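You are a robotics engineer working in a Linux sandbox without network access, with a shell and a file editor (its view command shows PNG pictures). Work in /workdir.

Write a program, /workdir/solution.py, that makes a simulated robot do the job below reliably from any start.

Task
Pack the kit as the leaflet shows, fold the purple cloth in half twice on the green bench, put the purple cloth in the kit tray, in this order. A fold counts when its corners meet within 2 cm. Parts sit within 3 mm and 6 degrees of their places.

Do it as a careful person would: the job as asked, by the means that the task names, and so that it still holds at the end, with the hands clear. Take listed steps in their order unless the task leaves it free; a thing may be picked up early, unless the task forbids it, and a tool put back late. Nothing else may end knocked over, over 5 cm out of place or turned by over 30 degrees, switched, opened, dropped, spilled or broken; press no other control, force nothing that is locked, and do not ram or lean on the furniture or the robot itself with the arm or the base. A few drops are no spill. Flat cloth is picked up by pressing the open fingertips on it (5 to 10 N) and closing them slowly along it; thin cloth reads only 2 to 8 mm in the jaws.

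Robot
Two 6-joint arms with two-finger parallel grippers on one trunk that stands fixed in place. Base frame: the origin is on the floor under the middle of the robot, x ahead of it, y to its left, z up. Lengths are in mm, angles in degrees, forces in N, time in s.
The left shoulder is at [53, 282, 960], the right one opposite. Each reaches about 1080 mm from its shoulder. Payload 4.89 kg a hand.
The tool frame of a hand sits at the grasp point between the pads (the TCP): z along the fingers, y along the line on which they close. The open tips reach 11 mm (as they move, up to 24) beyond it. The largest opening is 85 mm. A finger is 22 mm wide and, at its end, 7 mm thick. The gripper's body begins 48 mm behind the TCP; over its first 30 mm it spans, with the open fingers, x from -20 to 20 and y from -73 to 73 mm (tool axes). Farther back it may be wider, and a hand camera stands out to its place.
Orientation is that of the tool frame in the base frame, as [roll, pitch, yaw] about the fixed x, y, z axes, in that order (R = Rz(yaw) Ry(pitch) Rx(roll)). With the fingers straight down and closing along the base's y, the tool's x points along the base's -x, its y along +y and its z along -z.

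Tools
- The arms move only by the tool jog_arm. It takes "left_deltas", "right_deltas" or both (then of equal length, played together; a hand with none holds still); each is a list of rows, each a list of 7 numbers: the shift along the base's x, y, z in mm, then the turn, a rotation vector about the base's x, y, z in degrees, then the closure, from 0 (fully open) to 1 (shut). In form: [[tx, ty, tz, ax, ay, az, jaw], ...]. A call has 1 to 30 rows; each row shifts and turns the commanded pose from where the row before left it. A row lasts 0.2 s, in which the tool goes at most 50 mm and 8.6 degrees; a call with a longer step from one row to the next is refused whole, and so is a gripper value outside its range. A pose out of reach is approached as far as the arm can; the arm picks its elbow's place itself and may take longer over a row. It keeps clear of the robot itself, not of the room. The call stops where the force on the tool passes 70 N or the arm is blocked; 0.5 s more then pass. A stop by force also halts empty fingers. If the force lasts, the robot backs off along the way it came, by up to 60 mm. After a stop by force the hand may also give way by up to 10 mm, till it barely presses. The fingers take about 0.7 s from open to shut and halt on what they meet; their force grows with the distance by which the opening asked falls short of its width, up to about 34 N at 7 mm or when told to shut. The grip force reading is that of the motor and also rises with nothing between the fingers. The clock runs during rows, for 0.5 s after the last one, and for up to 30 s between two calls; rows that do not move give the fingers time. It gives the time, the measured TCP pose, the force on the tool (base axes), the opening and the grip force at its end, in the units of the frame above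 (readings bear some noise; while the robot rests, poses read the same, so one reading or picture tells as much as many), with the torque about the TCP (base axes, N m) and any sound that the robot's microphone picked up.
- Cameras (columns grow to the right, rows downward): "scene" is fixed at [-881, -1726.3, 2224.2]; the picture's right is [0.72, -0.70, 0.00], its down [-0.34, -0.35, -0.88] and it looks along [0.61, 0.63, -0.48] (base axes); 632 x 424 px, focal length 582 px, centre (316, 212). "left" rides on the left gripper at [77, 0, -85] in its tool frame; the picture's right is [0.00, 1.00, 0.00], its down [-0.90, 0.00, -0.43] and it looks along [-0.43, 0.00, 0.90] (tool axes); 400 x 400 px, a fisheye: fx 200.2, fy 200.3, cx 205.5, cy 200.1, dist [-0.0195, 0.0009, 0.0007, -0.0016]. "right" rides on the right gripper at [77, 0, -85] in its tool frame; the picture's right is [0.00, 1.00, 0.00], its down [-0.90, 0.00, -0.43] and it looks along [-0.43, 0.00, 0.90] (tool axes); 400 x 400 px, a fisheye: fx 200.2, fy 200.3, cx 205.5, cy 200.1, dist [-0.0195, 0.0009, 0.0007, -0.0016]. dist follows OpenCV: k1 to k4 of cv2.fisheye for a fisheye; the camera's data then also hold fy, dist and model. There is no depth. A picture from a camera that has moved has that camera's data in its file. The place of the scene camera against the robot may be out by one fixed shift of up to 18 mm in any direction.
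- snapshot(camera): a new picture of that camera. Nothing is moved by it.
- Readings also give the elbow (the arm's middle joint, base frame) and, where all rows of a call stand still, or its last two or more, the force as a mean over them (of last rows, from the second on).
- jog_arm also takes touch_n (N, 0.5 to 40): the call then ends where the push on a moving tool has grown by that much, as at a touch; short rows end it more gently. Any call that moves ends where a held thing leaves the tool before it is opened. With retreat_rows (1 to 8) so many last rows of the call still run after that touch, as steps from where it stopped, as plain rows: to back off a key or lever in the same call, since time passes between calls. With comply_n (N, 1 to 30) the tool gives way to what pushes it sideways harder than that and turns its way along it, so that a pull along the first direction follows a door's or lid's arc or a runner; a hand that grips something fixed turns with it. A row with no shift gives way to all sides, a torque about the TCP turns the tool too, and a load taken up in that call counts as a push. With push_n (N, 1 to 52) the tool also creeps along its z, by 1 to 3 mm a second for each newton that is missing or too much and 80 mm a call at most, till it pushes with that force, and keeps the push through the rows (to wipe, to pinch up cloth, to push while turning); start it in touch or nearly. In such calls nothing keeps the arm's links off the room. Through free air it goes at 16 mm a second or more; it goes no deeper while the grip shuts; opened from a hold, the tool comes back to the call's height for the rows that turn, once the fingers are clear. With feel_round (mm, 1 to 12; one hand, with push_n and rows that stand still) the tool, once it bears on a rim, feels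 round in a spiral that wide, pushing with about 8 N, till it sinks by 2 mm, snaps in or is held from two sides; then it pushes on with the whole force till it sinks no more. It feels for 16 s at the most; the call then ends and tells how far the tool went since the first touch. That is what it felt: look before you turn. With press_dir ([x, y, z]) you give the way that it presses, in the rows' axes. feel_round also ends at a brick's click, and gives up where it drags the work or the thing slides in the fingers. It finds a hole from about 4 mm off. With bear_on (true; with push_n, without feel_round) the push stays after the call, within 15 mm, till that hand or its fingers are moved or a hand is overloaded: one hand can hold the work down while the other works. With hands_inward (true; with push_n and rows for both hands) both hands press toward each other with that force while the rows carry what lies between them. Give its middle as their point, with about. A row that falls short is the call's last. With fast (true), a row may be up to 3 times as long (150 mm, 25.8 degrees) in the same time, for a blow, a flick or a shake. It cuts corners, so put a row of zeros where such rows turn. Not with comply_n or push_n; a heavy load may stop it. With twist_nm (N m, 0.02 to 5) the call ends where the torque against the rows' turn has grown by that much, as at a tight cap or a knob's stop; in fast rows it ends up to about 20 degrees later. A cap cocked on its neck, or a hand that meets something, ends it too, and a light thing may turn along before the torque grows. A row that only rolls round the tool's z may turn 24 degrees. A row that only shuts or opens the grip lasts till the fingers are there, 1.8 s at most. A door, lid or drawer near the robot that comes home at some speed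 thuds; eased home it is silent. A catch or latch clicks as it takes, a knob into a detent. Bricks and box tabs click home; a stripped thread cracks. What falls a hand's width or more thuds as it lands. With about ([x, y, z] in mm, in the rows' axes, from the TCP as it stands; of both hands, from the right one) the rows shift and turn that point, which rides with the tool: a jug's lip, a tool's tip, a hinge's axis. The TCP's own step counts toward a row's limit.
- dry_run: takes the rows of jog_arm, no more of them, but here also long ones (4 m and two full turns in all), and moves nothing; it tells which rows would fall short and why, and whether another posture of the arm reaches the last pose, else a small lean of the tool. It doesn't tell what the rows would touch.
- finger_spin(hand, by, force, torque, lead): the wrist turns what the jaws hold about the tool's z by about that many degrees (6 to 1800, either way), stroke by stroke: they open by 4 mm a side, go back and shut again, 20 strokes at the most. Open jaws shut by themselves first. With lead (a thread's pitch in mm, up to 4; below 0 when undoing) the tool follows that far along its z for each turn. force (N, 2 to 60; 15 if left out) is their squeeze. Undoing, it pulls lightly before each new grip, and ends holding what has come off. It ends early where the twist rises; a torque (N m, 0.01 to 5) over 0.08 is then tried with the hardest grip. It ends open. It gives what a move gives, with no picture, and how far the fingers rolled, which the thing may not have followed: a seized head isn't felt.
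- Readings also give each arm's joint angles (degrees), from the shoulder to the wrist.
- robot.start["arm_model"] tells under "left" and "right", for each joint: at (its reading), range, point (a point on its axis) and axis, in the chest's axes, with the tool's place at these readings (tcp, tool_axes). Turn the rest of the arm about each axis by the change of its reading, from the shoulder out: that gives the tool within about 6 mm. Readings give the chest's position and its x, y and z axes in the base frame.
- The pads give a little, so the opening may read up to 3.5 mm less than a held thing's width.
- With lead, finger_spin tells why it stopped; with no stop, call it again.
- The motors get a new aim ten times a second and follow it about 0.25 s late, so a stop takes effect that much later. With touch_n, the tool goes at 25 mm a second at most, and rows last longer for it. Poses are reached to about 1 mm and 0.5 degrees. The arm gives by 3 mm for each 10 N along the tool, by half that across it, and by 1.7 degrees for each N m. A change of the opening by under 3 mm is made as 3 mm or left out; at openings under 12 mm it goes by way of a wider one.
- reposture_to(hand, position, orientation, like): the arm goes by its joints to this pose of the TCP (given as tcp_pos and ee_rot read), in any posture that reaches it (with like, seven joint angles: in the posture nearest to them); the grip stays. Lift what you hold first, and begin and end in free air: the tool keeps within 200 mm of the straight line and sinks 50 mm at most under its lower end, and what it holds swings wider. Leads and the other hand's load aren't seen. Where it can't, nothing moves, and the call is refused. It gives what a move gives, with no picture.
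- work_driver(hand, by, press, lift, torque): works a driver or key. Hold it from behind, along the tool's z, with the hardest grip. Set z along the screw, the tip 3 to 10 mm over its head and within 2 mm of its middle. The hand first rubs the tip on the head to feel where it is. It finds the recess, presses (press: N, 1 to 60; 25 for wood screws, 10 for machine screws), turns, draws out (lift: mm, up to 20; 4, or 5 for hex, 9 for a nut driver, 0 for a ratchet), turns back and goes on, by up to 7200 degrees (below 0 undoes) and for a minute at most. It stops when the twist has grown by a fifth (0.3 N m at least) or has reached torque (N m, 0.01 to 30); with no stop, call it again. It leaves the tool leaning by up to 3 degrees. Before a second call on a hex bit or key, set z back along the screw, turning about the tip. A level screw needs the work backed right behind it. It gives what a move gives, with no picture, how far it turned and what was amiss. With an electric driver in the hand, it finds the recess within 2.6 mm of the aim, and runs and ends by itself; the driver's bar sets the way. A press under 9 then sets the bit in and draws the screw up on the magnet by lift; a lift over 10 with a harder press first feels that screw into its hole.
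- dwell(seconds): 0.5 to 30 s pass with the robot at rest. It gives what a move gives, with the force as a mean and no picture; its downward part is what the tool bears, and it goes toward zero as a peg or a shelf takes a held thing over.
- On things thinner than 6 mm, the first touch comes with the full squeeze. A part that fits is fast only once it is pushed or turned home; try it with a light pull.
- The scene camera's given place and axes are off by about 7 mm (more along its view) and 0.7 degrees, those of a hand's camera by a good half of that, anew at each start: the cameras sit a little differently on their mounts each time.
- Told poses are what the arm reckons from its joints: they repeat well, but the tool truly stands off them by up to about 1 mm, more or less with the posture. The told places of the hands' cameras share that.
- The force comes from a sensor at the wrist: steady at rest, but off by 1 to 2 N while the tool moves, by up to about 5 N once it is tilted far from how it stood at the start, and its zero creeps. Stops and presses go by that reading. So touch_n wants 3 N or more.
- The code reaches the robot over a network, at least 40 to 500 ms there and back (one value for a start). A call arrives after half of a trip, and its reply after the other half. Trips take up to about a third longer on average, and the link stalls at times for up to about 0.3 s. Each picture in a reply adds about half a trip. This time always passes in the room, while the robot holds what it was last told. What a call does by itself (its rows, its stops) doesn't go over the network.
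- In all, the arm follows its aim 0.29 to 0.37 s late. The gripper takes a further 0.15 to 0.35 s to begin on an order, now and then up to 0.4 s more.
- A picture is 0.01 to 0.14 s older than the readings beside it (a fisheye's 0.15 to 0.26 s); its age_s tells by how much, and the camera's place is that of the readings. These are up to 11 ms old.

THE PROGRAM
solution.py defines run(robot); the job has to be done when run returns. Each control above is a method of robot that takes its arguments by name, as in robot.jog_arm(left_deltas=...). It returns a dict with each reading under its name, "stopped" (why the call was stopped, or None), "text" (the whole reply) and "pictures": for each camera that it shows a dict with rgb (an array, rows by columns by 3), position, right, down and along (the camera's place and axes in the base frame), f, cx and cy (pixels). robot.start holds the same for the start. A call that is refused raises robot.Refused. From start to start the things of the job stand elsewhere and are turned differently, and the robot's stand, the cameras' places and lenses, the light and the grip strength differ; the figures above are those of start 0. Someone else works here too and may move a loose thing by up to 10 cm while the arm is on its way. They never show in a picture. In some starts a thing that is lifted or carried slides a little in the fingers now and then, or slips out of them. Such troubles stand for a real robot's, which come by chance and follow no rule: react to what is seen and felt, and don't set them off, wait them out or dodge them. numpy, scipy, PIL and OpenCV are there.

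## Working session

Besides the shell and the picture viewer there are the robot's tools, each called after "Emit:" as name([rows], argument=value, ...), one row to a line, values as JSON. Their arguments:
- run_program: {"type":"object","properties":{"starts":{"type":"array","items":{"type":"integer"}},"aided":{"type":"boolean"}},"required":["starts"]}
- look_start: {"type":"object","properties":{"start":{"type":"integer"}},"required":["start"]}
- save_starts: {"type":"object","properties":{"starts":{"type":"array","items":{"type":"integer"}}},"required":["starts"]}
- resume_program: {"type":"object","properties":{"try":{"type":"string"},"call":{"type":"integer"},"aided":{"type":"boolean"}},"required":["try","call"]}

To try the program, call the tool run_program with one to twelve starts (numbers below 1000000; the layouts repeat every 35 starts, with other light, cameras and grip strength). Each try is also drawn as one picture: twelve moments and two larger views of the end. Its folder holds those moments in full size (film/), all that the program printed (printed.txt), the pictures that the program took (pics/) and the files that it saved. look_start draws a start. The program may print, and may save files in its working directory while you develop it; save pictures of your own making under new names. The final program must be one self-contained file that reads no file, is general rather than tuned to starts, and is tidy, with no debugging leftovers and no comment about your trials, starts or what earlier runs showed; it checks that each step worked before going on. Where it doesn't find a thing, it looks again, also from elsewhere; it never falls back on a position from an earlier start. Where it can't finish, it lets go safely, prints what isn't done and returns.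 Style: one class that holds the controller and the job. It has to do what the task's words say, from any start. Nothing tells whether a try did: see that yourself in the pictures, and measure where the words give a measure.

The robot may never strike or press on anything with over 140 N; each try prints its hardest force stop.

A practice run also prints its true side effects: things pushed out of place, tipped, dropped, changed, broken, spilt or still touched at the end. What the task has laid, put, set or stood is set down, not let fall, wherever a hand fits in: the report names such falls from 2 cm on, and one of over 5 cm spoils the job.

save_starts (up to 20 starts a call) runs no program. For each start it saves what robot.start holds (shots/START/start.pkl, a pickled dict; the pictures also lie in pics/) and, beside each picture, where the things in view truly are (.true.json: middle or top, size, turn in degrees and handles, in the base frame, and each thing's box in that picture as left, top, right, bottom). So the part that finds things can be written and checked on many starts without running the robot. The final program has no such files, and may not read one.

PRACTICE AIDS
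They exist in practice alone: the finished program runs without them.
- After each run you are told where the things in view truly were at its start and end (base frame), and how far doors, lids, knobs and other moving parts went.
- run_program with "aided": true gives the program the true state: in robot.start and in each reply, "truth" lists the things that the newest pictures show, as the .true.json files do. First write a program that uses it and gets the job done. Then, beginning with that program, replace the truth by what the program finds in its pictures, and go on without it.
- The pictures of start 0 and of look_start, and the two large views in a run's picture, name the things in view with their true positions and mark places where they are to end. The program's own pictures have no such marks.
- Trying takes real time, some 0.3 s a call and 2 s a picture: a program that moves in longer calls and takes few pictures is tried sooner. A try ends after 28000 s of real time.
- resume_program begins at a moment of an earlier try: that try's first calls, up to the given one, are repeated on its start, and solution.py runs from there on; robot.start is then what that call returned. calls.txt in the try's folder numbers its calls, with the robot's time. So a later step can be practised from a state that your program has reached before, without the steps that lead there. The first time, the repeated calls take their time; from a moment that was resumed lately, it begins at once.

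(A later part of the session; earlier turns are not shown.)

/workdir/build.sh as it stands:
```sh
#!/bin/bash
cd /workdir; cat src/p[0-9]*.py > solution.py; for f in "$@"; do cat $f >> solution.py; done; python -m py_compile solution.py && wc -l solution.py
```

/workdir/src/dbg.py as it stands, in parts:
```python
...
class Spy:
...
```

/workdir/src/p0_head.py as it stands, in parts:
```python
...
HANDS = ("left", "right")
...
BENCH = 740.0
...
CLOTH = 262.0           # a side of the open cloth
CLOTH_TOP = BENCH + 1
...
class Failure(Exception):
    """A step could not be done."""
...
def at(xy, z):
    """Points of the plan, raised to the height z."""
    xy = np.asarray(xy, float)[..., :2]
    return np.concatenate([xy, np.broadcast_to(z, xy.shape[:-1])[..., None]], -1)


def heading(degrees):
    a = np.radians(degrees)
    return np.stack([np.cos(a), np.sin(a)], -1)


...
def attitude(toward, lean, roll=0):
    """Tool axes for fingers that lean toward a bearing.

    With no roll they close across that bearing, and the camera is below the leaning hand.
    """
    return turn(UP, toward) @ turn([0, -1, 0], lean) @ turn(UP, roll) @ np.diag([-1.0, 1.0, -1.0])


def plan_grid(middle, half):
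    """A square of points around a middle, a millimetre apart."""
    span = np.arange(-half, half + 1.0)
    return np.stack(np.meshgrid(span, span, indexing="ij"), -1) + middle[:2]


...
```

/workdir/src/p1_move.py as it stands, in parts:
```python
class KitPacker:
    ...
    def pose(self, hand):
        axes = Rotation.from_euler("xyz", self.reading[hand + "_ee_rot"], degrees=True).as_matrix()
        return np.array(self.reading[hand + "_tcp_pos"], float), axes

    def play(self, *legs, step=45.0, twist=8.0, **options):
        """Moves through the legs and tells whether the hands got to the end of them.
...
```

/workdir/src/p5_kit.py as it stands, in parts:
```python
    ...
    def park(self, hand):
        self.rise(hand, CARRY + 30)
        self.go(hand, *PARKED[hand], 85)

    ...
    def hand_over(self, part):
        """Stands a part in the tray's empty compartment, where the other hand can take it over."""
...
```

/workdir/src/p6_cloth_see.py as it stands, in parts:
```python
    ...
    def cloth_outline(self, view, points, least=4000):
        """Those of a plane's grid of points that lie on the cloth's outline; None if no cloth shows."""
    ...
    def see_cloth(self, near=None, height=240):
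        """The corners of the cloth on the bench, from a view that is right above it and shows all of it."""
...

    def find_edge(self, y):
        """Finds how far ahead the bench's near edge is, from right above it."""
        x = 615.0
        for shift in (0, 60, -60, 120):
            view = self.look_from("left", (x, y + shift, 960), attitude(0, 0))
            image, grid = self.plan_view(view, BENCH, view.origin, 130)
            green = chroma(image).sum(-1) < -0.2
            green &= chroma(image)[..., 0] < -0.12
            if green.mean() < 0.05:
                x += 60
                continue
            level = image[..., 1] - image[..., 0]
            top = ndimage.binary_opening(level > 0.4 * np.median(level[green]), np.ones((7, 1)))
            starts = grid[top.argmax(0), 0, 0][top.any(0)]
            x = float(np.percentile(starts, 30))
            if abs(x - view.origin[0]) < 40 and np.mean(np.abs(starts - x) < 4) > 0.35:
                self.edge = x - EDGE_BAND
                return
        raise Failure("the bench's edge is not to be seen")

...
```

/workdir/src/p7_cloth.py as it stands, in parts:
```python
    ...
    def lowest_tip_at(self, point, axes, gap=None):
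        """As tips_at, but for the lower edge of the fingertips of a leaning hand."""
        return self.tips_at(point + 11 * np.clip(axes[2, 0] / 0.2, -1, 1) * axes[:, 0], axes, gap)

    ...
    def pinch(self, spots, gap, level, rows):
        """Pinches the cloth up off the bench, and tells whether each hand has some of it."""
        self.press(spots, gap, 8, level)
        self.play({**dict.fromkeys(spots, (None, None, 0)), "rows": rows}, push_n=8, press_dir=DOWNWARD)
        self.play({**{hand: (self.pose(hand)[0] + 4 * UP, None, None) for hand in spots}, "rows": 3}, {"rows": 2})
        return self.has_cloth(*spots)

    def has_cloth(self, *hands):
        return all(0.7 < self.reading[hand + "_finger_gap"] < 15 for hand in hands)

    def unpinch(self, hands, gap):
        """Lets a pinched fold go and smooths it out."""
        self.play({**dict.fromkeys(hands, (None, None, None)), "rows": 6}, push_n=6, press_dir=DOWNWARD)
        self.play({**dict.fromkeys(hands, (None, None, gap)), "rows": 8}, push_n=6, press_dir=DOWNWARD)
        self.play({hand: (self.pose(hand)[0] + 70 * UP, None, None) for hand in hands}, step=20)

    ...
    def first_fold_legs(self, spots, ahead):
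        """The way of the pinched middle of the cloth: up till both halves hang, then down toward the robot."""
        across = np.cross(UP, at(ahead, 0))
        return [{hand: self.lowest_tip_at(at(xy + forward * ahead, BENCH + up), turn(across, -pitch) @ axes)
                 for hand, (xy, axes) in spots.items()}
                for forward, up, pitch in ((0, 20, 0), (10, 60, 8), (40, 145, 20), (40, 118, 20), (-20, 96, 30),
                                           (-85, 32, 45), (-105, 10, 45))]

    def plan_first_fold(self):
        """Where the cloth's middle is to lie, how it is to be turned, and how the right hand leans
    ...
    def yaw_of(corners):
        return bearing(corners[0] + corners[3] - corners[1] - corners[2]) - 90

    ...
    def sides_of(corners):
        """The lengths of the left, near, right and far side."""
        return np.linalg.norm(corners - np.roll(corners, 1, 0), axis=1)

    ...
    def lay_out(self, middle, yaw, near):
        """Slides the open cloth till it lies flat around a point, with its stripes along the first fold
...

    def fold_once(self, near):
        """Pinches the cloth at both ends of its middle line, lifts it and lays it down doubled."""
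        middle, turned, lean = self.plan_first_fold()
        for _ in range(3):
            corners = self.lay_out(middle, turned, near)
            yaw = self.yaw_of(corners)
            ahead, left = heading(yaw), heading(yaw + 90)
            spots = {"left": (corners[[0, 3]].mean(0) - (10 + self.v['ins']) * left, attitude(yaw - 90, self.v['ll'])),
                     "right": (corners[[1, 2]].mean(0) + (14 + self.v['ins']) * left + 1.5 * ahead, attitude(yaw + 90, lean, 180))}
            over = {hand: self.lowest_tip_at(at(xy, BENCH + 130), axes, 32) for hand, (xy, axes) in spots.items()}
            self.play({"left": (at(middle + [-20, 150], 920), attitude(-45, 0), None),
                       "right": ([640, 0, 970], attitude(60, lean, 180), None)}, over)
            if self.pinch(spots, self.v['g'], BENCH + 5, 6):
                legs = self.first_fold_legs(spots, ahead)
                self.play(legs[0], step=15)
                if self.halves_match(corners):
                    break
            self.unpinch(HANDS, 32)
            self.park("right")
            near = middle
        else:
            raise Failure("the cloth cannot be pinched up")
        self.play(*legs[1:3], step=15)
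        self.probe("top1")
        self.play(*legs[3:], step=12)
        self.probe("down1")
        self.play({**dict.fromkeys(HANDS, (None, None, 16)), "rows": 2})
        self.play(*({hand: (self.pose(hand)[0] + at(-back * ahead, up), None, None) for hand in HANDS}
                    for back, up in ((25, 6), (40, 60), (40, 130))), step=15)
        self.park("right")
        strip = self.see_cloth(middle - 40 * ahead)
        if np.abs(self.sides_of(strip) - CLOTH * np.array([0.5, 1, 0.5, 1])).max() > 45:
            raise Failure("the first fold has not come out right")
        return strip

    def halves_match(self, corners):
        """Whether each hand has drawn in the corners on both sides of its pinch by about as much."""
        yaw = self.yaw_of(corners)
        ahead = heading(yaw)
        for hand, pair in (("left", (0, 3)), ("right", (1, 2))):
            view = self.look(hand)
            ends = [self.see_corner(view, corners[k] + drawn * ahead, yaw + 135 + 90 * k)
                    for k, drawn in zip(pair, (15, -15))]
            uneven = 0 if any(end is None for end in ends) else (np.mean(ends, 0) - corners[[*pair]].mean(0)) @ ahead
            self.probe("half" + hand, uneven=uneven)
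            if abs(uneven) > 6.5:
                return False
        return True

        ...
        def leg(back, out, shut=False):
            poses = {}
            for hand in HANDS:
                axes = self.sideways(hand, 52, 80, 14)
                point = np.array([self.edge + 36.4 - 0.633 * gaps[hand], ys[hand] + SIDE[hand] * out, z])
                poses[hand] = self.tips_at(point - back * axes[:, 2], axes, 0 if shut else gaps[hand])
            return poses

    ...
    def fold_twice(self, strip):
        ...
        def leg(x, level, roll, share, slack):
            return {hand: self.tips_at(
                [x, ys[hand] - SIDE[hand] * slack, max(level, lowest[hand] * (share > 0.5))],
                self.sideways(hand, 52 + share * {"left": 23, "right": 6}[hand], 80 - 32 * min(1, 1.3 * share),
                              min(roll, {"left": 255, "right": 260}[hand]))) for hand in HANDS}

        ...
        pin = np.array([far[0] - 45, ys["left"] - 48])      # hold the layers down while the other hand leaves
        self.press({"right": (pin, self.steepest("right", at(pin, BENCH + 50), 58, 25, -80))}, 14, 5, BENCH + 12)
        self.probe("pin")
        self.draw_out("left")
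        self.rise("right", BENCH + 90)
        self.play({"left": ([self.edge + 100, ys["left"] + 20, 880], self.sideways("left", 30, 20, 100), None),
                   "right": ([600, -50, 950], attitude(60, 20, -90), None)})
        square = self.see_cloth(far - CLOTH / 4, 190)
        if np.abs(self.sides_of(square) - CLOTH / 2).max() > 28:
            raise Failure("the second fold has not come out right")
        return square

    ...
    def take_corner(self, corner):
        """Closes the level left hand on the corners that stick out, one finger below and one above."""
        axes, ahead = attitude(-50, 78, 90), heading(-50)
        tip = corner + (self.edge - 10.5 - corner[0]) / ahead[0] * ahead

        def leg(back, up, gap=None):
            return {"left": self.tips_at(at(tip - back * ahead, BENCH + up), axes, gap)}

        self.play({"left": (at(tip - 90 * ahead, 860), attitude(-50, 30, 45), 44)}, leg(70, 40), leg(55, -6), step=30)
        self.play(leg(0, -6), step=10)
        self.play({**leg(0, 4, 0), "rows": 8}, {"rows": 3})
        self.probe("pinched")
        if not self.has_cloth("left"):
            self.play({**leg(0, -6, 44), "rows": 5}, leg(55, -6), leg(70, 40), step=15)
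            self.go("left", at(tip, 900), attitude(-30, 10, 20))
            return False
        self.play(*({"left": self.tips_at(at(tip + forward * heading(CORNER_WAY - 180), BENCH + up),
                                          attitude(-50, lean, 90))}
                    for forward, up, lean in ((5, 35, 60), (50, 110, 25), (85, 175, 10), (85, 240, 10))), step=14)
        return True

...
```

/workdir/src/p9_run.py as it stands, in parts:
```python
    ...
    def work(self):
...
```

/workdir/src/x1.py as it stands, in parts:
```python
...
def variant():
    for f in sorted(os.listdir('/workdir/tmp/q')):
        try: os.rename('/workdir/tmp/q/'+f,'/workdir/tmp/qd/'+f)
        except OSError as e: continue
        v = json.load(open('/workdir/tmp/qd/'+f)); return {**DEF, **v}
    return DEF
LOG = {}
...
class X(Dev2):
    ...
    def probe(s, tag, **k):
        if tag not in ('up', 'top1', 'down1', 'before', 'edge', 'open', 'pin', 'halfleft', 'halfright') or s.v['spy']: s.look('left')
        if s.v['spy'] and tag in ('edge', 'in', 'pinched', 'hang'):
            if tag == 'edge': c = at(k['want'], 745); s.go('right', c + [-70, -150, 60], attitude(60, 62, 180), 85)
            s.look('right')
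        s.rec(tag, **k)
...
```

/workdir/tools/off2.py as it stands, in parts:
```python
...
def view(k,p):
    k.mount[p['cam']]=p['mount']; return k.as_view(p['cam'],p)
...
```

```bash
cd /workdir; python - <<'E'
s=open('/workdir/src/p7_cloth.py').read()
a=s.index('    def fold_once(self, near):'); b=s.index('    def halves_match')
s=s[:a]+'''    def fold_once(self, near):
        """Pinches the cloth at both ends of its middle line, lifts it and lays it down doubled."""
        middle, turned, lean = self.plan_first_fold()
        for inset in (4.5, 7.5, 3.0, 6.0):
            corners = self.lay_out(middle, turned, near)
            yaw = self.yaw_of(corners)
            ahead, left = heading(yaw), heading(yaw + 90)
            left_end, right_end = self.middle_line(corners)
            spots = {"left": (left_end - 19.5 * left, attitude(yaw - 90, 8)),
                     "right": (right_end + inset * left + 1.5 * ahead, attitude(yaw + 90, lean, 180))}
            over = {hand: self.lowest_tip_at(at(xy, BENCH + 130), axes, 32) for hand, (xy, axes) in spots.items()}
            self.play({"left": (at(middle + [-20, 150], 920), attitude(-45, 0), None),
                       "right": ([640, 0, 970], attitude(60, lean, 180), None)}, over)
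            if self.pinch(spots, 32, BENCH + 5, 6):
                legs = self.first_fold_legs(spots, ahead)
                self.play(legs[0], step=15)
                if self.halves_match(corners) and self.has_cloth(*HANDS):
                    break
            self.unpinch(HANDS, 32)
            self.park("right")
            near = middle
        else:
            raise Failure("the cloth cannot be pinched up")
        self.play(*legs[1:3], step=15)
        self.probe("top1")
        self.expect_cloth(*HANDS)
        self.play(*legs[3:], step=12)
        self.probe("down1")
        self.play({**dict.fromkeys(HANDS, (None, None, 16)), "rows": 2})
        self.play(*({hand: (self.pose(hand)[0] + at(-back * ahead, up), None, None) for hand in HANDS}
                    for back, up in ((25, 6), (40, 60), (40, 130))), step=15)
        self.park("right")
        strip = self.see_cloth(middle - 40 * ahead)
        if np.abs(self.sides_of(strip) - CLOTH * np.array([0.5, 1, 0.5, 1])).max() > 25:
            raise Failure("the first fold has not come out right")
        return strip

'''+s[b:]
s=s.replace('''    def unpinch(self''','''    def expect_cloth(self, *hands):
        if not self.has_cloth(*hands):
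            raise Failure("the cloth has slipped from the fingers")

    def unpinch(self''')
s=s.replace('''        if not self.has_cloth("left"):
            raise Failure("the cloth has slipped from the fingers")
        self.play(leg(end + 145''','''        self.expect_cloth("left")
        self.play(leg(end + 145''')
s=s.replace("- CLOTH / 2).max() > 28:","- CLOTH / 2).max() > 34:")
open('/workdir/src/p7_cloth.py','w').write(s)
s=open('/workdir/src/p6_cloth_see.py').read()
s=s.replace('''    def find_edge(self, y):''','''    def middle_line(self, corners):
        """Where the line across the open cloth's middle meets its wavy left and right side, in the newest view."""
        middle, yaw = corners.mean(0), self.yaw_of(corners)
        outline = self.cloth_outline(self.view, at(plan_grid(middle, 200), CLOTH_TOP))[:, :2]
        along, across = heading(np.array([yaw, yaw + 90])) @ (outline - middle).T
        return [middle + np.median(across[(np.abs(along) < 16) & (side * across > 0)]) * heading(yaw + 90)
                for side in (1, -1)]

    def find_edge(self, y):''')
open('/workdir/src/p6_cloth_see.py','w').write(s)
E
cat src/x2.py; cat > src/x3.py <<'E'
class H(X):
    def pack_part(s, part):
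        s.count = getattr(s, 'count', 0) + 1
        if s.count in s.v.get('ho', (2, 8)):
            try: print('HO', s.hand_over(part), end=' ')
            except Failure as e: print('HO fail', end=' ')
        super().pack_part(part)
    def use(s, hand):
        if hand != s.busy: print('use', hand, end=' ')
        super().use(hand)
def run(robot):
    d = H(Spy(robot)); d.v = variant()
    try: LOG['v'] = d.v; d.work()
    except Exception: print(traceback.format_exc()[-400:])
E
./build.sh src/dbg.py src/x1.py src/x3.py; rm -f tmp/q/*
```

```text
class Y(Dev):
    def insert(s, hand, part, axes, grip):
        if (part.kind, part.slot) in s.todo and hand == 'right':
            s.todo.remove((part.kind, part.slot)); rng = s.rng
            p, A = s.pose(hand); q = at(s.slot_place('tube', part.slot) - 85 * heading(bearing(axes[:, 0])), p[2])
            s.go(hand, p + rng.uniform(0, 1) * (q - p), turn(at(heading(rng.uniform(0, 360)), 0), 12) @ A); s.go(hand, gap=60); s.go(hand, None, A, 0)
            print(' DROP', end=' ')
        return super().insert(hand, part, axes, grip)
    def pack_part(s, part):
        name = min((t for t in s.robot.truth.values() if part.kind in t['name']), key=lambda t: np.linalg.norm(np.array(t['centre'][:2]) - part.xy))['name']
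        print(); s.cur = name
        try: super().pack_part(part)
        except Failure as e:
            t = s.robot.truth[name]; print('FAIL', e, I(t['centre']), t['tilt'], end=''); part.xy = np.array(t['centre'][:2]); s.rise('right', 880)
    def stand_up(s, part, xy):
        t = s.robot.truth[s.cur]; print('true', I(t['centre']), t['tilt'], end=''); return super().stand_up(part, xy)
def run(robot):
    d = Y(Spy(robot)); d.rng = np.random.default_rng(int(robot.start['left_tcp_pos'][0] * 10))
    d.todo = [('spool', int(d.rng.integers(5)))] + [('tube', k) for k in range(5)]
    try: d.pack_kit(); print('DONE')
    except Exception: print(traceback.format_exc()[-300:])
1648 solution.py
```

Emit:
run_program(starts=[86,87,88,91,92,93,94,95,96,97,98,99], aided=true)

```text
start 86: the program ran to its end; ended at 779 s after 501 calls; force stops 0; side effects: none; picture: runs/072_start86/film.png
truly, at the start (base frame, mm): kit tray middle [771.0, 57.0, 769.0], turned -93.0 degrees; short black spool middle [679.0, -389.0, 766.0], turned -165.0 degrees; short red spool middle [847.0, -363.0, 766.0], turned -14.0 degrees; short teal spool middle [888.0, -219.0, 766.0], turned 130.0 degrees; short purple spool middle [709.0, -250.0, 766.0], turned -6.0 degrees; short white spool middle [763.0, -189.0, 766.0], turned 174.0 degrees; yellow bead tube middle [875.0, -96.0, 768.0], turned 176.0 degrees; pink bead tube middle [765.0, -124.0, 768.0], turned -41.0 degrees; blue bead tube middle [656.0, -328.0, 768.0], turned 0.0 degrees; orange bead tube middle [819.0, -274.0, 768.0], turned 81.0 degrees; green bead tube middle [653.0, -129.0, 768.0], turned 29.0 degrees; purple cloth middle [777.0, 360.0, 741.0], its own corners [[657.0, 514.0, 741.0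], [624.0, 256.0, 741.0], [884.0, 216.0, 741.0], [917.0, 471.0, 741.0]], 100% lying open; green bench top [875.0, 260.0, 740.0], turned -90.0 degrees; kit tray top [712.0, 60.0, 745.0], turned -93.0 degrees
truly, at the end (base frame, mm): kit tray middle [725.0, 66.0, 769.0], turned -93.0 degrees; short black spool middle [842.0, 144.0, 790.0], turned -159.0 degrees; short red spool middle [840.0, 102.0, 790.0], turned 1.0 degrees; short teal spool middle [837.0, 60.0, 790.0], turned 144.0 degrees; short purple spool middle [834.0, 18.0, 790.0], turned 8.0 degrees; short white spool middle [832.0, -24.0, 790.0], turned -172.0 degrees; yellow bead tube middle [780.0, 148.0, 773.0], turned 150.0 degrees; pink bead tube middle [778.0, 106.0, 773.0], turned -45.0 degrees; blue bead tube middle [776.0, 64.0, 773.0], turned -6.0 degrees; orange bead tube middle [773.0, 22.0, 773.0], turned 75.0 degrees; green bead tube middle [771.0, -21.0, 773.0], turned 20.0 degrees; purple cloth middle [724.0, 344.0, 745.0], its own corners [[788.0, 402.0, 741.0], [779.0, 400.0, 742.0], [777.0, 406.0, 743.0], [781.0, 405.0, 742.0]], 28% lying open; green bench top [875.0, 260.0, 740.0], turned -90.0 degrees; kit tray top [666.0, 69.0, 745.0], turned -93.0 degrees; class kit leaflet middle [1053.0, -100.0, 873.0], turned -90.0 degrees
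s0 #85 STOP row 10 (right hand): the held thing left the tool    #85 heard thud
AGAIN 26 [ 705. -145.] HO True s1s2s3s4t0t1HO True t2 #326 down [0, 1, 19] [0.8 0.1] t3 #353 down [-1, 0, 19] [-0.3  0.8] t4 #380 down [0, 0, 20] [-2.4  1.3] use left f2 12 #497 REACH Not done: putting the cloth in the tray (the kit tray is not to be seen).

start 87: the program ran to its end; ended at 96 s after 64 calls; force stops 0; side effects: none; picture: runs/072_start87/film.png
truly, at the start (base frame, mm): kit tray middle [786.0, 123.0, 769.0], turned -90.0 degrees; short black spool middle [785.0, -109.0, 766.0], turned -142.0 degrees; short red spool middle [836.0, -277.0, 766.0], turned -172.0 degrees; short teal spool middle [802.0, -210.0, 766.0], turned -119.0 degrees; short purple spool middle [897.0, -197.0, 766.0], turned -46.0 degrees; short white spool middle [651.0, -244.0, 766.0], turned 100.0 degrees; yellow bead tube middle [729.0, -198.0, 768.0], turned 129.0 degrees; pink bead tube middle [820.0, -53.0, 768.0], turned 63.0 degrees; blue bead tube middle [716.0, -112.0, 768.0], turned 80.0 degrees; orange bead tube middle [655.0, -145.0, 768.0], turned 86.0 degrees; green bead tube middle [652.0, -87.0, 768.0], turned -129.0 degrees; purple cloth middle [816.0, 399.0, 741.0], its own corners [[704.0, 559.0, 741.0], [658.0, 303.0, 742.0], [916.0, 250.0, 741.0], [963.0, 504.0, 741.0]], 100% lying open; green bench top [875.0, 310.0, 740.0], turned -90.0 degrees; kit tray top [727.0, 124.0, 745.0], turned -90.0 degrees
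truly, at the end (base frame, mm): kit tray middle [786.0, 123.0, 769.0], turned -90.0 degrees; short black spool middle [785.0, -109.0, 766.0], turned -142.0 degrees; short red spool middle [836.0, -277.0, 766.0], turned -172.0 degrees; short teal spool middle [802.0, -210.0, 766.0], turned -119.0 degrees; short purple spool middle [897.0, -197.0, 766.0], turned -46.0 degrees; short white spool middle [651.0, -244.0, 766.0], turned 100.0 degrees; yellow bead tube middle [729.0, -198.0, 768.0], turned 129.0 degrees; pink bead tube middle [820.0, -53.0, 768.0], turned 63.0 degrees; blue bead tube middle [716.0, -112.0, 768.0], turned 80.0 degrees; orange bead tube middle [655.0, -145.0, 768.0], turned 86.0 degrees; green bead tube middle [652.0, -87.0, 768.0], turned -129.0 degrees; purple cloth middle [816.0, 399.0, 741.0], its own corners [[704.0, 559.0, 741.0], [658.0, 303.0, 742.0], [916.0, 250.0, 741.0], [963.0, 504.0, 741.0]], 100% lying open; green bench top [875.0, 310.0, 740.0], turned -90.0 degrees; kit tray top [727.0, 124.0, 745.0], turned -90.0 degrees; class kit leaflet middle [1048.0, -9.0, 873.0], turned -91.0 degrees
Not done: packing the kit, folding the cloth, putting the cloth in the tray (five spools and five tubes are not to be seen).

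start 88: the program ran to its end; ended at 760 s after 472 calls; force stops 0; side effects: none; picture: runs/072_start88/film.png
truly, at the start (base frame, mm): kit tray middle [831.0, 72.0, 769.0], turned -92.0 degrees; short black spool middle [753.0, -153.0, 766.0], turned 83.0 degrees; short red spool middle [824.0, -260.0, 766.0], turned -49.0 degrees; short teal spool middle [967.0, -129.0, 766.0], turned -103.0 degrees; short purple spool middle [758.0, -330.0, 766.0], turned 88.0 degrees; short white spool middle [887.0, -107.0, 766.0], turned 129.0 degrees; yellow bead tube middle [826.0, -86.0, 768.0], turned 55.0 degrees; pink bead tube middle [806.0, -182.0, 768.0], turned 30.0 degrees; blue bead tube middle [906.0, -215.0, 768.0], turned 3.0 degrees; orange bead tube middle [713.0, -207.0, 768.0], turned -128.0 degrees; green bead tube middle [737.0, -90.0, 768.0], turned 14.0 degrees; purple cloth middle [872.0, 364.0, 741.0], its own corners [[756.0, 520.0, 741.0], [717.0, 264.0, 741.0], [976.0, 219.0, 741.0], [1016.0, 474.0, 741.0]], 100% lying open; green bench top [925.0, 260.0, 740.0], turned -90.0 degrees; kit tray top [772.0, 74.0, 745.0], turned -92.0 degrees
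truly, at the end (base frame, mm): kit tray middle [834.0, 71.0, 769.0], turned -92.0 degrees; short black spool middle [949.0, 151.0, 790.0], turned 73.0 degrees; short red spool middle [947.0, 109.0, 790.0], turned -50.0 degrees; short teal spool middle [945.0, 67.0, 790.0], turned -92.0 degrees; short purple spool middle [943.0, 25.0, 790.0], turned 97.0 degrees; short white spool middle [942.0, -17.0, 790.0], turned 114.0 degrees; yellow bead tube middle [887.0, 154.0, 773.0], turned 39.0 degrees; pink bead tube middle [885.0, 112.0, 773.0], turned 5.0 degrees; blue bead tube middle [884.0, 69.0, 773.0], turned 2.0 degrees; orange bead tube middle [882.0, 28.0, 773.0], turned -133.0 degrees; green bead tube middle [880.0, -14.0, 773.0], turned 8.0 degrees; purple cloth middle [774.0, 85.0, 751.0], its own corners [[711.0, 146.0, 746.0], [715.0, 136.0, 747.0], [716.0, 144.0, 749.0], [713.0, 135.0, 748.0]], 25% lying open; green bench top [925.0, 260.0, 740.0], turned -90.0 degrees; kit tray top [775.0, 73.0, 745.0], turned -92.0 degrees; class kit leaflet middle [1103.0, -100.0, 873.0], turned -90.0 degrees
s0HO True s1s2s3s4t0t1HO True t2t3t4 #326 down [0, 0, 18] [-1.4  0.9] use left f2 10 f3 11 The kit is packed, and the folded cloth lies in the tray.

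start 91: the program ran to its end; ended at 773 s after 453 calls; force stops 0; side effects: none; picture: runs/072_start91/film.png
truly, at the start (base frame, mm): kit tray middle [772.0, 57.0, 769.0], turned -94.0 degrees; short black spool middle [687.0, -272.0, 766.0], turned 71.0 degrees; short red spool middle [808.0, -346.0, 766.0], turned 11.0 degrees; short teal spool middle [834.0, -208.0, 766.0], turned 9.0 degrees; short purple spool middle [638.0, -180.0, 766.0], turned 80.0 degrees; short white spool middle [645.0, -344.0, 766.0], turned -116.0 degrees; yellow bead tube middle [753.0, -265.0, 768.0], turned -42.0 degrees; pink bead tube middle [795.0, -102.0, 768.0], turned -164.0 degrees; blue bead tube middle [889.0, -269.0, 768.0], turned 97.0 degrees; orange bead tube middle [848.0, -114.0, 768.0], turned 116.0 degrees; green bead tube middle [749.0, -113.0, 768.0], turned 21.0 degrees; purple cloth middle [789.0, 372.0, 741.0], its own corners [[634.0, 491.0, 741.0], [666.0, 233.0, 741.0], [928.0, 259.0, 741.0], [898.0, 516.0, 741.0]], 100% lying open; green bench top [875.0, 260.0, 740.0], turned -90.0 degrees; kit tray top [713.0, 61.0, 745.0], turned -94.0 degrees
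truly, at the end (base frame, mm): kit tray middle [772.0, 58.0, 769.0], turned -94.0 degrees; short black spool middle [889.0, 133.0, 790.0], turned 77.0 degrees; short red spool middle [886.0, 92.0, 790.0], turned 30.0 degrees; short teal spool middle [884.0, 50.0, 790.0], turned 35.0 degrees; short purple spool middle [880.0, 8.0, 790.0], turned 95.0 degrees; short white spool middle [877.0, -33.0, 790.0], turned -101.0 degrees; yellow bead tube middle [829.0, 138.0, 773.0], turned -62.0 degrees; pink bead tube middle [825.0, 96.0, 773.0], turned 160.0 degrees; blue bead tube middle [822.0, 55.0, 773.0], turned 88.0 degrees; orange bead tube middle [818.0, 13.0, 773.0], turned 106.0 degrees; green bead tube middle [816.0, -30.0, 773.0], turned 10.0 degrees; purple cloth middle [710.0, 65.0, 752.0], its own corners [[657.0, 135.0, 746.0], [660.0, 125.0, 747.0], [662.0, 132.0, 749.0], [657.0, 118.0, 749.0]], 26% lying open; green bench top [875.0, 260.0, 740.0], turned -90.0 degrees; kit tray top [713.0, 62.0, 745.0], turned -94.0 degrees; class kit leaflet middle [1053.0, -100.0, 873.0], turned -90.0 degrees
s0HO True s1s2s3s4t0t1HO True t2 #265 down [-1, 0, 18] [-0.2  0.2] t3t4use left f2 9 f3 17 The kit is packed, and the folded cloth lies in the tray.

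start 92: the program ran to its end; ended at 787 s after 482 calls; force stops 0; side effects: none; picture: runs/072_start92/film.png
truly, at the start (base frame, mm): kit tray middle [789.0, 42.0, 769.0], turned -92.0 degrees; short black spool middle [702.0, -171.0, 766.0], turned -118.0 degrees; short red spool middle [790.0, -185.0, 766.0], turned -44.0 degrees; short teal spool middle [885.0, -313.0, 766.0], turned 133.0 degrees; short purple spool middle [741.0, -249.0, 766.0], turned 4.0 degrees; short white spool middle [827.0, -248.0, 766.0], turned 83.0 degrees; yellow bead tube middle [772.0, -314.0, 768.0], turned -156.0 degrees; pink bead tube middle [708.0, -323.0, 768.0], turned -134.0 degrees; blue bead tube middle [913.0, -121.0, 768.0], turned 41.0 degrees; orange bead tube middle [801.0, -116.0, 768.0], turned -177.0 degrees; green bead tube middle [888.0, -184.0, 768.0], turned -43.0 degrees; purple cloth middle [814.0, 340.0, 741.0], its own corners [[677.0, 478.0, 741.0], [674.0, 218.0, 741.0], [938.0, 210.0, 741.0], [942.0, 468.0, 741.0]], 100% lying open; green bench top [875.0, 260.0, 740.0], turned -90.0 degrees; kit tray top [730.0, 44.0, 745.0], turned -92.0 degrees
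truly, at the end (base frame, mm): kit tray middle [726.0, 52.0, 769.0], turned -92.0 degrees; short black spool middle [840.0, 133.0, 790.0], turned -94.0 degrees; short red spool middle [839.0, 91.0, 790.0], turned 15.0 degrees; short teal spool middle [838.0, 49.0, 790.0], turned 154.0 degrees; short purple spool middle [836.0, 7.0, 790.0], turned 49.0 degrees; short white spool middle [835.0, -35.0, 790.0], turned 103.0 degrees; yellow bead tube middle [779.0, 135.0, 773.0], turned 151.0 degrees; pink bead tube middle [778.0, 93.0, 773.0], turned -136.0 degrees; blue bead tube middle [775.0, 51.0, 773.0], turned 34.0 degrees; orange bead tube middle [775.0, 9.0, 773.0], turned -178.0 degrees; green bead tube middle [773.0, -33.0, 773.0], turned -45.0 degrees; purple cloth middle [668.0, 67.0, 749.0], its own corners [[601.0, 123.0, 746.0], [607.0, 114.0, 747.0], [605.0, 122.0, 748.0], [601.0, 114.0, 748.0]], 27% lying open; green bench top [875.0, 260.0, 740.0], turned -90.0 degrees; kit tray top [667.0, 54.0, 745.0], turned -92.0 degrees; class kit leaflet middle [1053.0, -100.0, 873.0], turned -90.0 degrees
s0HO True s1s2s3s4t0t1HO True t2 #291 down [0, -1, 18] [ 1.4 -1.4] t3t4 #341 down [0, 0, 19] [-1.9 -1.4]  #342 felt [-3, -2, 1] use left f2 10 f3 11 The kit is packed, and the folded cloth lies in the tray.

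start 93: the program ran to its end; ended at 884 s after 476 calls; force stops 0; side effects: none; picture: runs/072_start93/film.png
truly, at the start (base frame, mm): kit tray middle [814.0, 53.0, 769.0], turned -90.0 degrees; short black spool middle [701.0, -335.0, 766.0], turned -35.0 degrees; short red spool middle [785.0, -269.0, 766.0], turned -151.0 degrees; short teal spool middle [716.0, -141.0, 766.0], turned -68.0 degrees; short purple spool middle [850.0, -191.0, 766.0], turned -36.0 degrees; short white spool middle [860.0, -127.0, 766.0], turned 101.0 degrees; yellow bead tube middle [958.0, -217.0, 768.0], turned -173.0 degrees; pink bead tube middle [901.0, -285.0, 768.0], turned 70.0 degrees; blue bead tube middle [770.0, -105.0, 768.0], turned 23.0 degrees; orange bead tube middle [944.0, -339.0, 768.0], turned 136.0 degrees; green bead tube middle [706.0, -90.0, 768.0], turned -84.0 degrees; purple cloth middle [803.0, 316.0, 741.0], its own corners [[657.0, 446.0, 741.0], [671.0, 187.0, 741.0], [934.0, 195.0, 741.0], [922.0, 452.0, 741.0]], 100% lying open; green bench top [925.0, 260.0, 740.0], turned -90.0 degrees; kit tray top [755.0, 53.0, 745.0], turned -90.0 degrees
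truly, at the end (base frame, mm): kit tray middle [816.0, 59.0, 769.0], turned -91.0 degrees; short black spool middle [929.0, 141.0, 790.0], turned -54.0 degrees; short red spool middle [928.0, 99.0, 790.0], turned -142.0 degrees; short teal spool middle [927.0, 57.0, 790.0], turned -85.0 degrees; short purple spool middle [927.0, 16.0, 790.0], turned -17.0 degrees; short white spool middle [926.0, -26.0, 790.0], turned 121.0 degrees; yellow bead tube middle [868.0, 143.0, 773.0], turned 170.0 degrees; pink bead tube middle [866.0, 101.0, 773.0], turned 85.0 degrees; blue bead tube middle [866.0, 59.0, 773.0], turned 3.0 degrees; orange bead tube middle [865.0, 17.0, 773.0], turned 131.0 degrees; green bead tube middle [863.0, -25.0, 773.0], turned -101.0 degrees; purple cloth middle [759.0, 78.0, 750.0], its own corners [[691.0, 132.0, 746.0], [694.0, 121.0, 747.0], [696.0, 118.0, 748.0], [693.0, 119.0, 749.0]], 27% lying open; green bench top [925.0, 260.0, 740.0], turned -90.0 degrees; kit tray top [757.0, 60.0, 745.0], turned -91.0 degrees; class kit leaflet middle [1091.0, -87.0, 873.0], turned -89.0 degrees
s0HO True s1s2 #136 down [0, 0, 30] [ 0.5 -0.5] s3s4 #187 down [0, 0, 30] [ 0.5 -0.2] t0t1 #238 down [0, 0, 16] [ 1.6 -0.5] HO True t2t3t4 #334 down [0, 0, 18] [-0.7  0.4] use left f2 8 f3 15 The kit is packed, and the folded cloth lies in the tray.

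start 94: the program ran to its end; ended at 740 s after 468 calls; force stops 0; side effects: none; picture: runs/072_start94/film.png
truly, at the start (base frame, mm): kit tray middle [782.0, 113.0, 769.0], turned -91.0 degrees; short black spool middle [760.0, -217.0, 766.0], turned 50.0 degrees; short red spool middle [899.0, -223.0, 766.0], turned -30.0 degrees; short teal spool middle [866.0, -53.0, 766.0], turned -95.0 degrees; short purple spool middle [820.0, -243.0, 766.0], turned 166.0 degrees; short white spool middle [658.0, -46.0, 766.0], turned -44.0 degrees; yellow bead tube middle [775.0, -115.0, 768.0], turned -23.0 degrees; pink bead tube middle [676.0, -141.0, 768.0], turned 113.0 degrees; blue bead tube middle [845.0, -139.0, 768.0], turned 167.0 degrees; orange bead tube middle [690.0, -222.0, 768.0], turned -56.0 degrees; green bead tube middle [681.0, -292.0, 768.0], turned 74.0 degrees; purple cloth middle [793.0, 403.0, 741.0], its own corners [[615.0, 482.0, 741.0], [708.0, 239.0, 741.0], [955.0, 329.0, 741.0], [864.0, 570.0, 741.0]], 100% lying open; green bench top [875.0, 310.0, 740.0], turned -90.0 degrees; kit tray top [723.0, 114.0, 745.0], turned -91.0 degrees
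truly, at the end (base frame, mm): kit tray middle [780.0, 115.0, 769.0], turned -91.0 degrees; short black spool middle [892.0, 198.0, 790.0], turned 35.0 degrees; short red spool middle [891.0, 156.0, 790.0], turned 5.0 degrees; short teal spool middle [891.0, 114.0, 790.0], turned -80.0 degrees; short purple spool middle [891.0, 72.0, 790.0], turned -173.0 degrees; short white spool middle [890.0, 30.0, 790.0], turned -23.0 degrees; yellow bead tube middle [831.0, 199.0, 773.0], turned -36.0 degrees; pink bead tube middle [830.0, 157.0, 773.0], turned 149.0 degrees; blue bead tube middle [829.0, 115.0, 773.0], turned 162.0 degrees; orange bead tube middle [829.0, 73.0, 773.0], turned -80.0 degrees; green bead tube middle [828.0, 31.0, 773.0], turned 70.0 degrees; purple cloth middle [724.0, 118.0, 751.0], its own corners [[658.0, 177.0, 746.0], [659.0, 165.0, 746.0], [664.0, 175.0, 748.0], [655.0, 156.0, 748.0]], 26% lying open; green bench top [875.0, 310.0, 740.0], turned -90.0 degrees; kit tray top [721.0, 115.0, 745.0], turned -91.0 degrees; class kit leaflet middle [1047.0, -68.0, 873.0], turned -92.0 degrees
s0HO True s1s2s3s4t0t1 #230 down [1, 0, 17] [1.4 0.2] HO True t2t3t4use left f2 12 f3 21 The kit is packed, and the folded cloth lies in the tray.

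start 95: the program ran to its end; ended at 709 s after 459 calls; force stops 0; side effects: none; picture: runs/072_start95/film.png
truly, at the start (base frame, mm): kit tray middle [821.0, 39.0, 769.0], turned -92.0 degrees; short black spool middle [845.0, -255.0, 766.0], turned 76.0 degrees; short red spool middle [821.0, -130.0, 766.0], turned 60.0 degrees; short teal spool middle [925.0, -279.0, 766.0], turned 150.0 degrees; short purple spool middle [829.0, -194.0, 766.0], turned -101.0 degrees; short white spool middle [766.0, -347.0, 766.0], turned -102.0 degrees; yellow bead tube middle [710.0, -300.0, 768.0], turned 76.0 degrees; pink bead tube middle [741.0, -187.0, 768.0], turned 136.0 degrees; blue bead tube middle [758.0, -289.0, 768.0], turned 88.0 degrees; orange bead tube middle [758.0, -125.0, 768.0], turned -109.0 degrees; green bead tube middle [838.0, -311.0, 768.0], turned 94.0 degrees; purple cloth middle [807.0, 371.0, 741.0], its own corners [[667.0, 507.0, 741.0], [669.0, 247.0, 741.0], [933.0, 244.0, 741.0], [931.0, 503.0, 741.0]], 100% lying open; green bench top [925.0, 260.0, 740.0], turned -90.0 degrees; kit tray top [762.0, 40.0, 745.0], turned -92.0 degrees
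truly, at the end (base frame, mm): kit tray middle [822.0, 41.0, 769.0], turned -92.0 degrees; short black spool middle [936.0, 121.0, 790.0], turned 46.0 degrees; short red spool middle [935.0, 79.0, 790.0], turned 39.0 degrees; short teal spool middle [934.0, 37.0, 790.0], turned 169.0 degrees; short purple spool middle [932.0, -5.0, 790.0], turned -81.0 degrees; short white spool middle [931.0, -47.0, 790.0], turned -82.0 degrees; yellow bead tube middle [874.0, 124.0, 773.0], turned 110.0 degrees; pink bead tube middle [873.0, 82.0, 773.0], turned 124.0 degrees; blue bead tube middle [872.0, 40.0, 773.0], turned 82.0 degrees; orange bead tube middle [871.0, -2.0, 773.0], turned -114.0 degrees; green bead tube middle [869.0, -44.0, 773.0], turned 89.0 degrees; purple cloth middle [765.0, 51.0, 749.0], its own corners [[700.0, 107.0, 746.0], [703.0, 99.0, 747.0], [705.0, 102.0, 749.0], [702.0, 99.0, 749.0]], 26% lying open; green bench top [925.0, 260.0, 740.0], turned -90.0 degrees; kit tray top [763.0, 43.0, 745.0], turned -92.0 degrees; class kit leaflet middle [1087.0, -82.0, 873.0], turned -89.0 degrees
s0HO True s1s2s3s4t0t1HO True t2t3t4 #317 down [0, 0, 17] [-0.  0.] use left f2 7 f3 9 The kit is packed, and the folded cloth lies in the tray.

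start 96: the program ran to its end; ended at 772 s after 483 calls; force stops 0; side effects: none; picture: runs/072_start96/film.png
truly, at the start (base frame, mm): kit tray middle [792.0, 72.0, 769.0], turned -91.0 degrees; short black spool middle [847.0, -342.0, 766.0], turned 3.0 degrees; short red spool middle [835.0, -100.0, 766.0], turned 125.0 degrees; short teal spool middle [783.0, -305.0, 766.0], turned -161.0 degrees; short purple spool middle [697.0, -116.0, 766.0], turned 178.0 degrees; short white spool middle [779.0, -223.0, 766.0], turned 129.0 degrees; yellow bead tube middle [626.0, -179.0, 768.0], turned 83.0 degrees; pink bead tube middle [645.0, -104.0, 768.0], turned -179.0 degrees; blue bead tube middle [857.0, -191.0, 768.0], turned -115.0 degrees; orange bead tube middle [641.0, -333.0, 768.0], turned 106.0 degrees; green bead tube middle [808.0, -153.0, 768.0], turned -95.0 degrees; purple cloth middle [856.0, 342.0, 741.0], its own corners [[727.0, 488.0, 741.0], [710.0, 229.0, 741.0], [973.0, 205.0, 741.0], [991.0, 464.0, 741.0]], 100% lying open; green bench top [875.0, 260.0, 740.0], turned -90.0 degrees; kit tray top [733.0, 73.0, 745.0], turned -91.0 degrees
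truly, at the end (base frame, mm): kit tray middle [792.0, 76.0, 769.0], turned -91.0 degrees; short black spool middle [905.0, 157.0, 790.0], turned -2.0 degrees; short red spool middle [905.0, 116.0, 790.0], turned 142.0 degrees; short teal spool middle [904.0, 74.0, 790.0], turned -140.0 degrees; short purple spool middle [903.0, 32.0, 790.0], turned 177.0 degrees; short white spool middle [902.0, -10.0, 790.0], turned 148.0 degrees; yellow bead tube middle [845.0, 159.0, 773.0], turned 69.0 degrees; pink bead tube middle [843.0, 117.0, 773.0], turned 175.0 degrees; blue bead tube middle [841.0, 75.0, 773.0], turned -120.0 degrees; orange bead tube middle [841.0, 33.0, 773.0], turned 100.0 degrees; green bead tube middle [840.0, -9.0, 773.0], turned -101.0 degrees; purple cloth middle [732.0, 97.0, 749.0], its own corners [[669.0, 151.0, 747.0], [671.0, 139.0, 746.0], [668.0, 138.0, 747.0], [665.0, 144.0, 748.0]], 27% lying open; green bench top [875.0, 260.0, 740.0], turned -90.0 degrees; kit tray top [733.0, 77.0, 745.0], turned -91.0 degrees; class kit leaflet middle [1053.0, -100.0, 873.0], turned -90.0 degrees
s0HO True s1s2s3s4t0 #215 down [0, 0, 17] [ 0.2 -0.7] t1 #242 down [0, -1, 18] [ 0.7 -1.1] HO True t2 #286 down [0, -1, 19] [ 0.9 -0.4] t3t4 #339 down [0, 0, 20] [ 1.8 -1.7] use left f2 10 f3 13 The kit is packed, and the folded cloth lies in the tray.

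start 97: the program ran to its end; ended at 728 s after 463 calls; force stops 0; side effects: none; picture: runs/072_start97/film.png
truly, at the start (base frame, mm): kit tray middle [783.0, 138.0, 769.0], turned -89.0 degrees; short black spool middle [661.0, -210.0, 766.0], turned -77.0 degrees; short red spool middle [797.0, -153.0, 766.0], turned 89.0 degrees; short teal spool middle [717.0, -148.0, 766.0], turned -82.0 degrees; short purple spool middle [749.0, -47.0, 766.0], turned 110.0 degrees; short white spool middle [902.0, -240.0, 766.0], turned -95.0 degrees; yellow bead tube middle [871.0, -42.0, 768.0], turned 177.0 degrees; pink bead tube middle [811.0, -29.0, 768.0], turned 32.0 degrees; blue bead tube middle [739.0, -207.0, 768.0], turned -152.0 degrees; orange bead tube middle [856.0, -113.0, 768.0], turned 129.0 degrees; green bead tube middle [920.0, -109.0, 768.0], turned 77.0 degrees; purple cloth middle [785.0, 463.0, 741.0], its own corners [[656.0, 609.0, 741.0], [640.0, 350.0, 744.0], [902.0, 327.0, 741.0], [920.0, 585.0, 741.0]], 100% lying open; green bench top [875.0, 360.0, 740.0], turned -90.0 degrees; kit tray top [724.0, 137.0, 745.0], turned -89.0 degrees
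truly, at the end (base frame, mm): kit tray middle [787.0, 141.0, 769.0], turned -90.0 degrees; short black spool middle [899.0, 225.0, 790.0], turned -83.0 degrees; short red spool middle [899.0, 183.0, 790.0], turned 144.0 degrees; short teal spool middle [899.0, 141.0, 790.0], turned -118.0 degrees; short purple spool middle [899.0, 99.0, 790.0], turned 125.0 degrees; short white spool middle [899.0, 57.0, 790.0], turned -76.0 degrees; yellow bead tube middle [838.0, 226.0, 773.0], turned 124.0 degrees; pink bead tube middle [838.0, 183.0, 773.0], turned 26.0 degrees; blue bead tube middle [837.0, 141.0, 773.0], turned -158.0 degrees; orange bead tube middle [838.0, 100.0, 773.0], turned 124.0 degrees; green bead tube middle [837.0, 57.0, 773.0], turned 73.0 degrees; purple cloth middle [724.0, 148.0, 752.0], its own corners [[671.0, 207.0, 747.0], [679.0, 193.0, 747.0], [673.0, 195.0, 747.0], [667.0, 198.0, 746.0]], 24% lying open; green bench top [875.0, 360.0, 740.0], turned -90.0 degrees; kit tray top [728.0, 141.0, 745.0], turned -90.0 degrees; class kit leaflet middle [1052.0, -57.0, 873.0], turned -90.0 degrees
s0HO True s1s2s3s4t0 #206 down [-1, -1, 23] [-0.5  0.1]  #207 felt [-1, -1, 5] t1HO True t2 #272 down [1, -1, 18] [ 1.2 -0.9] t3t4 #325 down [0, 0, 18] [ 0.7 -0.1] use left f2 13 f3 16 The kit is packed, and the folded cloth lies in the tray.

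start 98: the program ran to its end; ended at 848 s after 469 calls; force stops 0; side effects: none; picture: runs/072_start98/film.png
truly, at the start (base frame, mm): kit tray middle [817.0, 42.0, 769.0], turned -87.0 degrees; short black spool middle [734.0, -169.0, 766.0], turned 91.0 degrees; short red spool middle [718.0, -326.0, 766.0], turned -90.0 degrees; short teal spool middle [951.0, -136.0, 766.0], turned 151.0 degrees; short purple spool middle [865.0, -199.0, 766.0], turned -1.0 degrees; short white spool middle [854.0, -283.0, 766.0], turned 102.0 degrees; yellow bead tube middle [839.0, -131.0, 768.0], turned -171.0 degrees; pink bead tube middle [788.0, -224.0, 768.0], turned 101.0 degrees; blue bead tube middle [695.0, -277.0, 768.0], turned -68.0 degrees; orange bead tube middle [762.0, -111.0, 768.0], turned 171.0 degrees; green bead tube middle [909.0, -249.0, 768.0], turned 141.0 degrees; purple cloth middle [864.0, 376.0, 741.0], its own corners [[743.0, 529.0, 741.0], [712.0, 271.0, 741.0], [973.0, 233.0, 741.0], [1005.0, 491.0, 741.0]], 100% lying open; green bench top [925.0, 260.0, 740.0], turned -90.0 degrees; kit tray top [758.0, 39.0, 745.0], turned -87.0 degrees
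truly, at the end (base frame, mm): kit tray middle [820.0, 44.0, 769.0], turned -89.0 degrees; short black spool middle [930.0, 131.0, 790.0], turned 92.0 degrees; short red spool middle [931.0, 89.0, 790.0], turned -112.0 degrees; short teal spool middle [932.0, 47.0, 790.0], turned 160.0 degrees; short purple spool middle [933.0, 5.0, 790.0], turned 33.0 degrees; short white spool middle [934.0, -37.0, 790.0], turned 124.0 degrees; yellow bead tube middle [869.0, 130.0, 773.0], turned 177.0 degrees; pink bead tube middle [869.0, 88.0, 773.0], turned 100.0 degrees; blue bead tube middle [870.0, 46.0, 773.0], turned -73.0 degrees; orange bead tube middle [871.0, 4.0, 773.0], turned 149.0 degrees; green bead tube middle [872.0, -39.0, 773.0], turned 136.0 degrees; purple cloth middle [761.0, 55.0, 749.0], its own corners [[691.0, 105.0, 746.0], [695.0, 99.0, 747.0], [696.0, 108.0, 748.0], [695.0, 99.0, 749.0]], 27% lying open; green bench top [925.0, 260.0, 740.0], turned -90.0 degrees; kit tray top [761.0, 43.0, 745.0], turned -89.0 degrees; class kit leaflet middle [1092.0, -60.0, 873.0], turned -91.0 degrees
s0HO True s1s2s3s4t0t1 #231 down [0, 0, 17] [1.4 0. ] HO True t2t3t4 #326 down [-1, 1, 20] [-0.6  0.8] use left f2 9 f3 9 The kit is packed, and the folded cloth lies in the tray.

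start 99: the program ran to its end; ended at 725 s after 466 calls; force stops 0; side effects: none; picture: runs/072_start99/film.png
truly, at the start (base frame, mm): kit tray middle [770.0, 111.0, 769.0], turned -92.0 degrees; short black spool middle [719.0, -98.0, 766.0], turned -37.0 degrees; short red spool middle [699.0, -186.0, 766.0], turned 27.0 degrees; short teal spool middle [637.0, -81.0, 766.0], turned 15.0 degrees; short purple spool middle [780.0, -286.0, 766.0], turned -22.0 degrees; short white spool middle [709.0, -256.0, 766.0], turned 154.0 degrees; yellow bead tube middle [645.0, -226.0, 768.0], turned -74.0 degrees; pink bead tube middle [822.0, -73.0, 768.0], turned -133.0 degrees; blue bead tube middle [910.0, -203.0, 768.0], turned 53.0 degrees; orange bead tube middle [810.0, -205.0, 768.0], turned 30.0 degrees; green bead tube middle [908.0, -96.0, 768.0], turned 78.0 degrees; purple cloth middle [800.0, 409.0, 741.0], its own corners [[654.0, 539.0, 741.0], [668.0, 280.0, 741.0], [931.0, 287.0, 741.0], [919.0, 547.0, 741.0]], 100% lying open; green bench top [875.0, 310.0, 740.0], turned -90.0 degrees; kit tray top [711.0, 112.0, 745.0], turned -92.0 degrees
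truly, at the end (base frame, mm): kit tray middle [770.0, 114.0, 769.0], turned -91.0 degrees; short black spool middle [885.0, 195.0, 790.0], turned -52.0 degrees; short red spool middle [883.0, 153.0, 790.0], turned 37.0 degrees; short teal spool middle [883.0, 111.0, 790.0], turned 35.0 degrees; short purple spool middle [881.0, 69.0, 790.0], turned -7.0 degrees; short white spool middle [880.0, 27.0, 790.0], turned 163.0 degrees; yellow bead tube middle [822.0, 196.0, 773.0], turned -89.0 degrees; pink bead tube middle [822.0, 155.0, 773.0], turned -143.0 degrees; blue bead tube middle [820.0, 113.0, 773.0], turned 48.0 degrees; orange bead tube middle [819.0, 71.0, 773.0], turned 25.0 degrees; green bead tube middle [819.0, 29.0, 773.0], turned 73.0 degrees; purple cloth middle [710.0, 117.0, 750.0], its own corners [[646.0, 172.0, 746.0], [651.0, 164.0, 747.0], [649.0, 174.0, 748.0], [646.0, 164.0, 748.0]], 27% lying open; green bench top [875.0, 310.0, 740.0], turned -90.0 degrees; kit tray top [711.0, 115.0, 745.0], turned -91.0 degrees; class kit leaflet middle [1052.0, -48.0, 873.0], turned -90.0 degrees
s0HO True s1s2s3s4t0t1 #230 down [0, 0, 19] [-1.6 -1.1] HO True t2t3t4 #326 down [0, 0, 17] [-0.7 -0.6] use left f2 9 f3 10 The kit is packed, and the folded cloth lies in the tray.
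```

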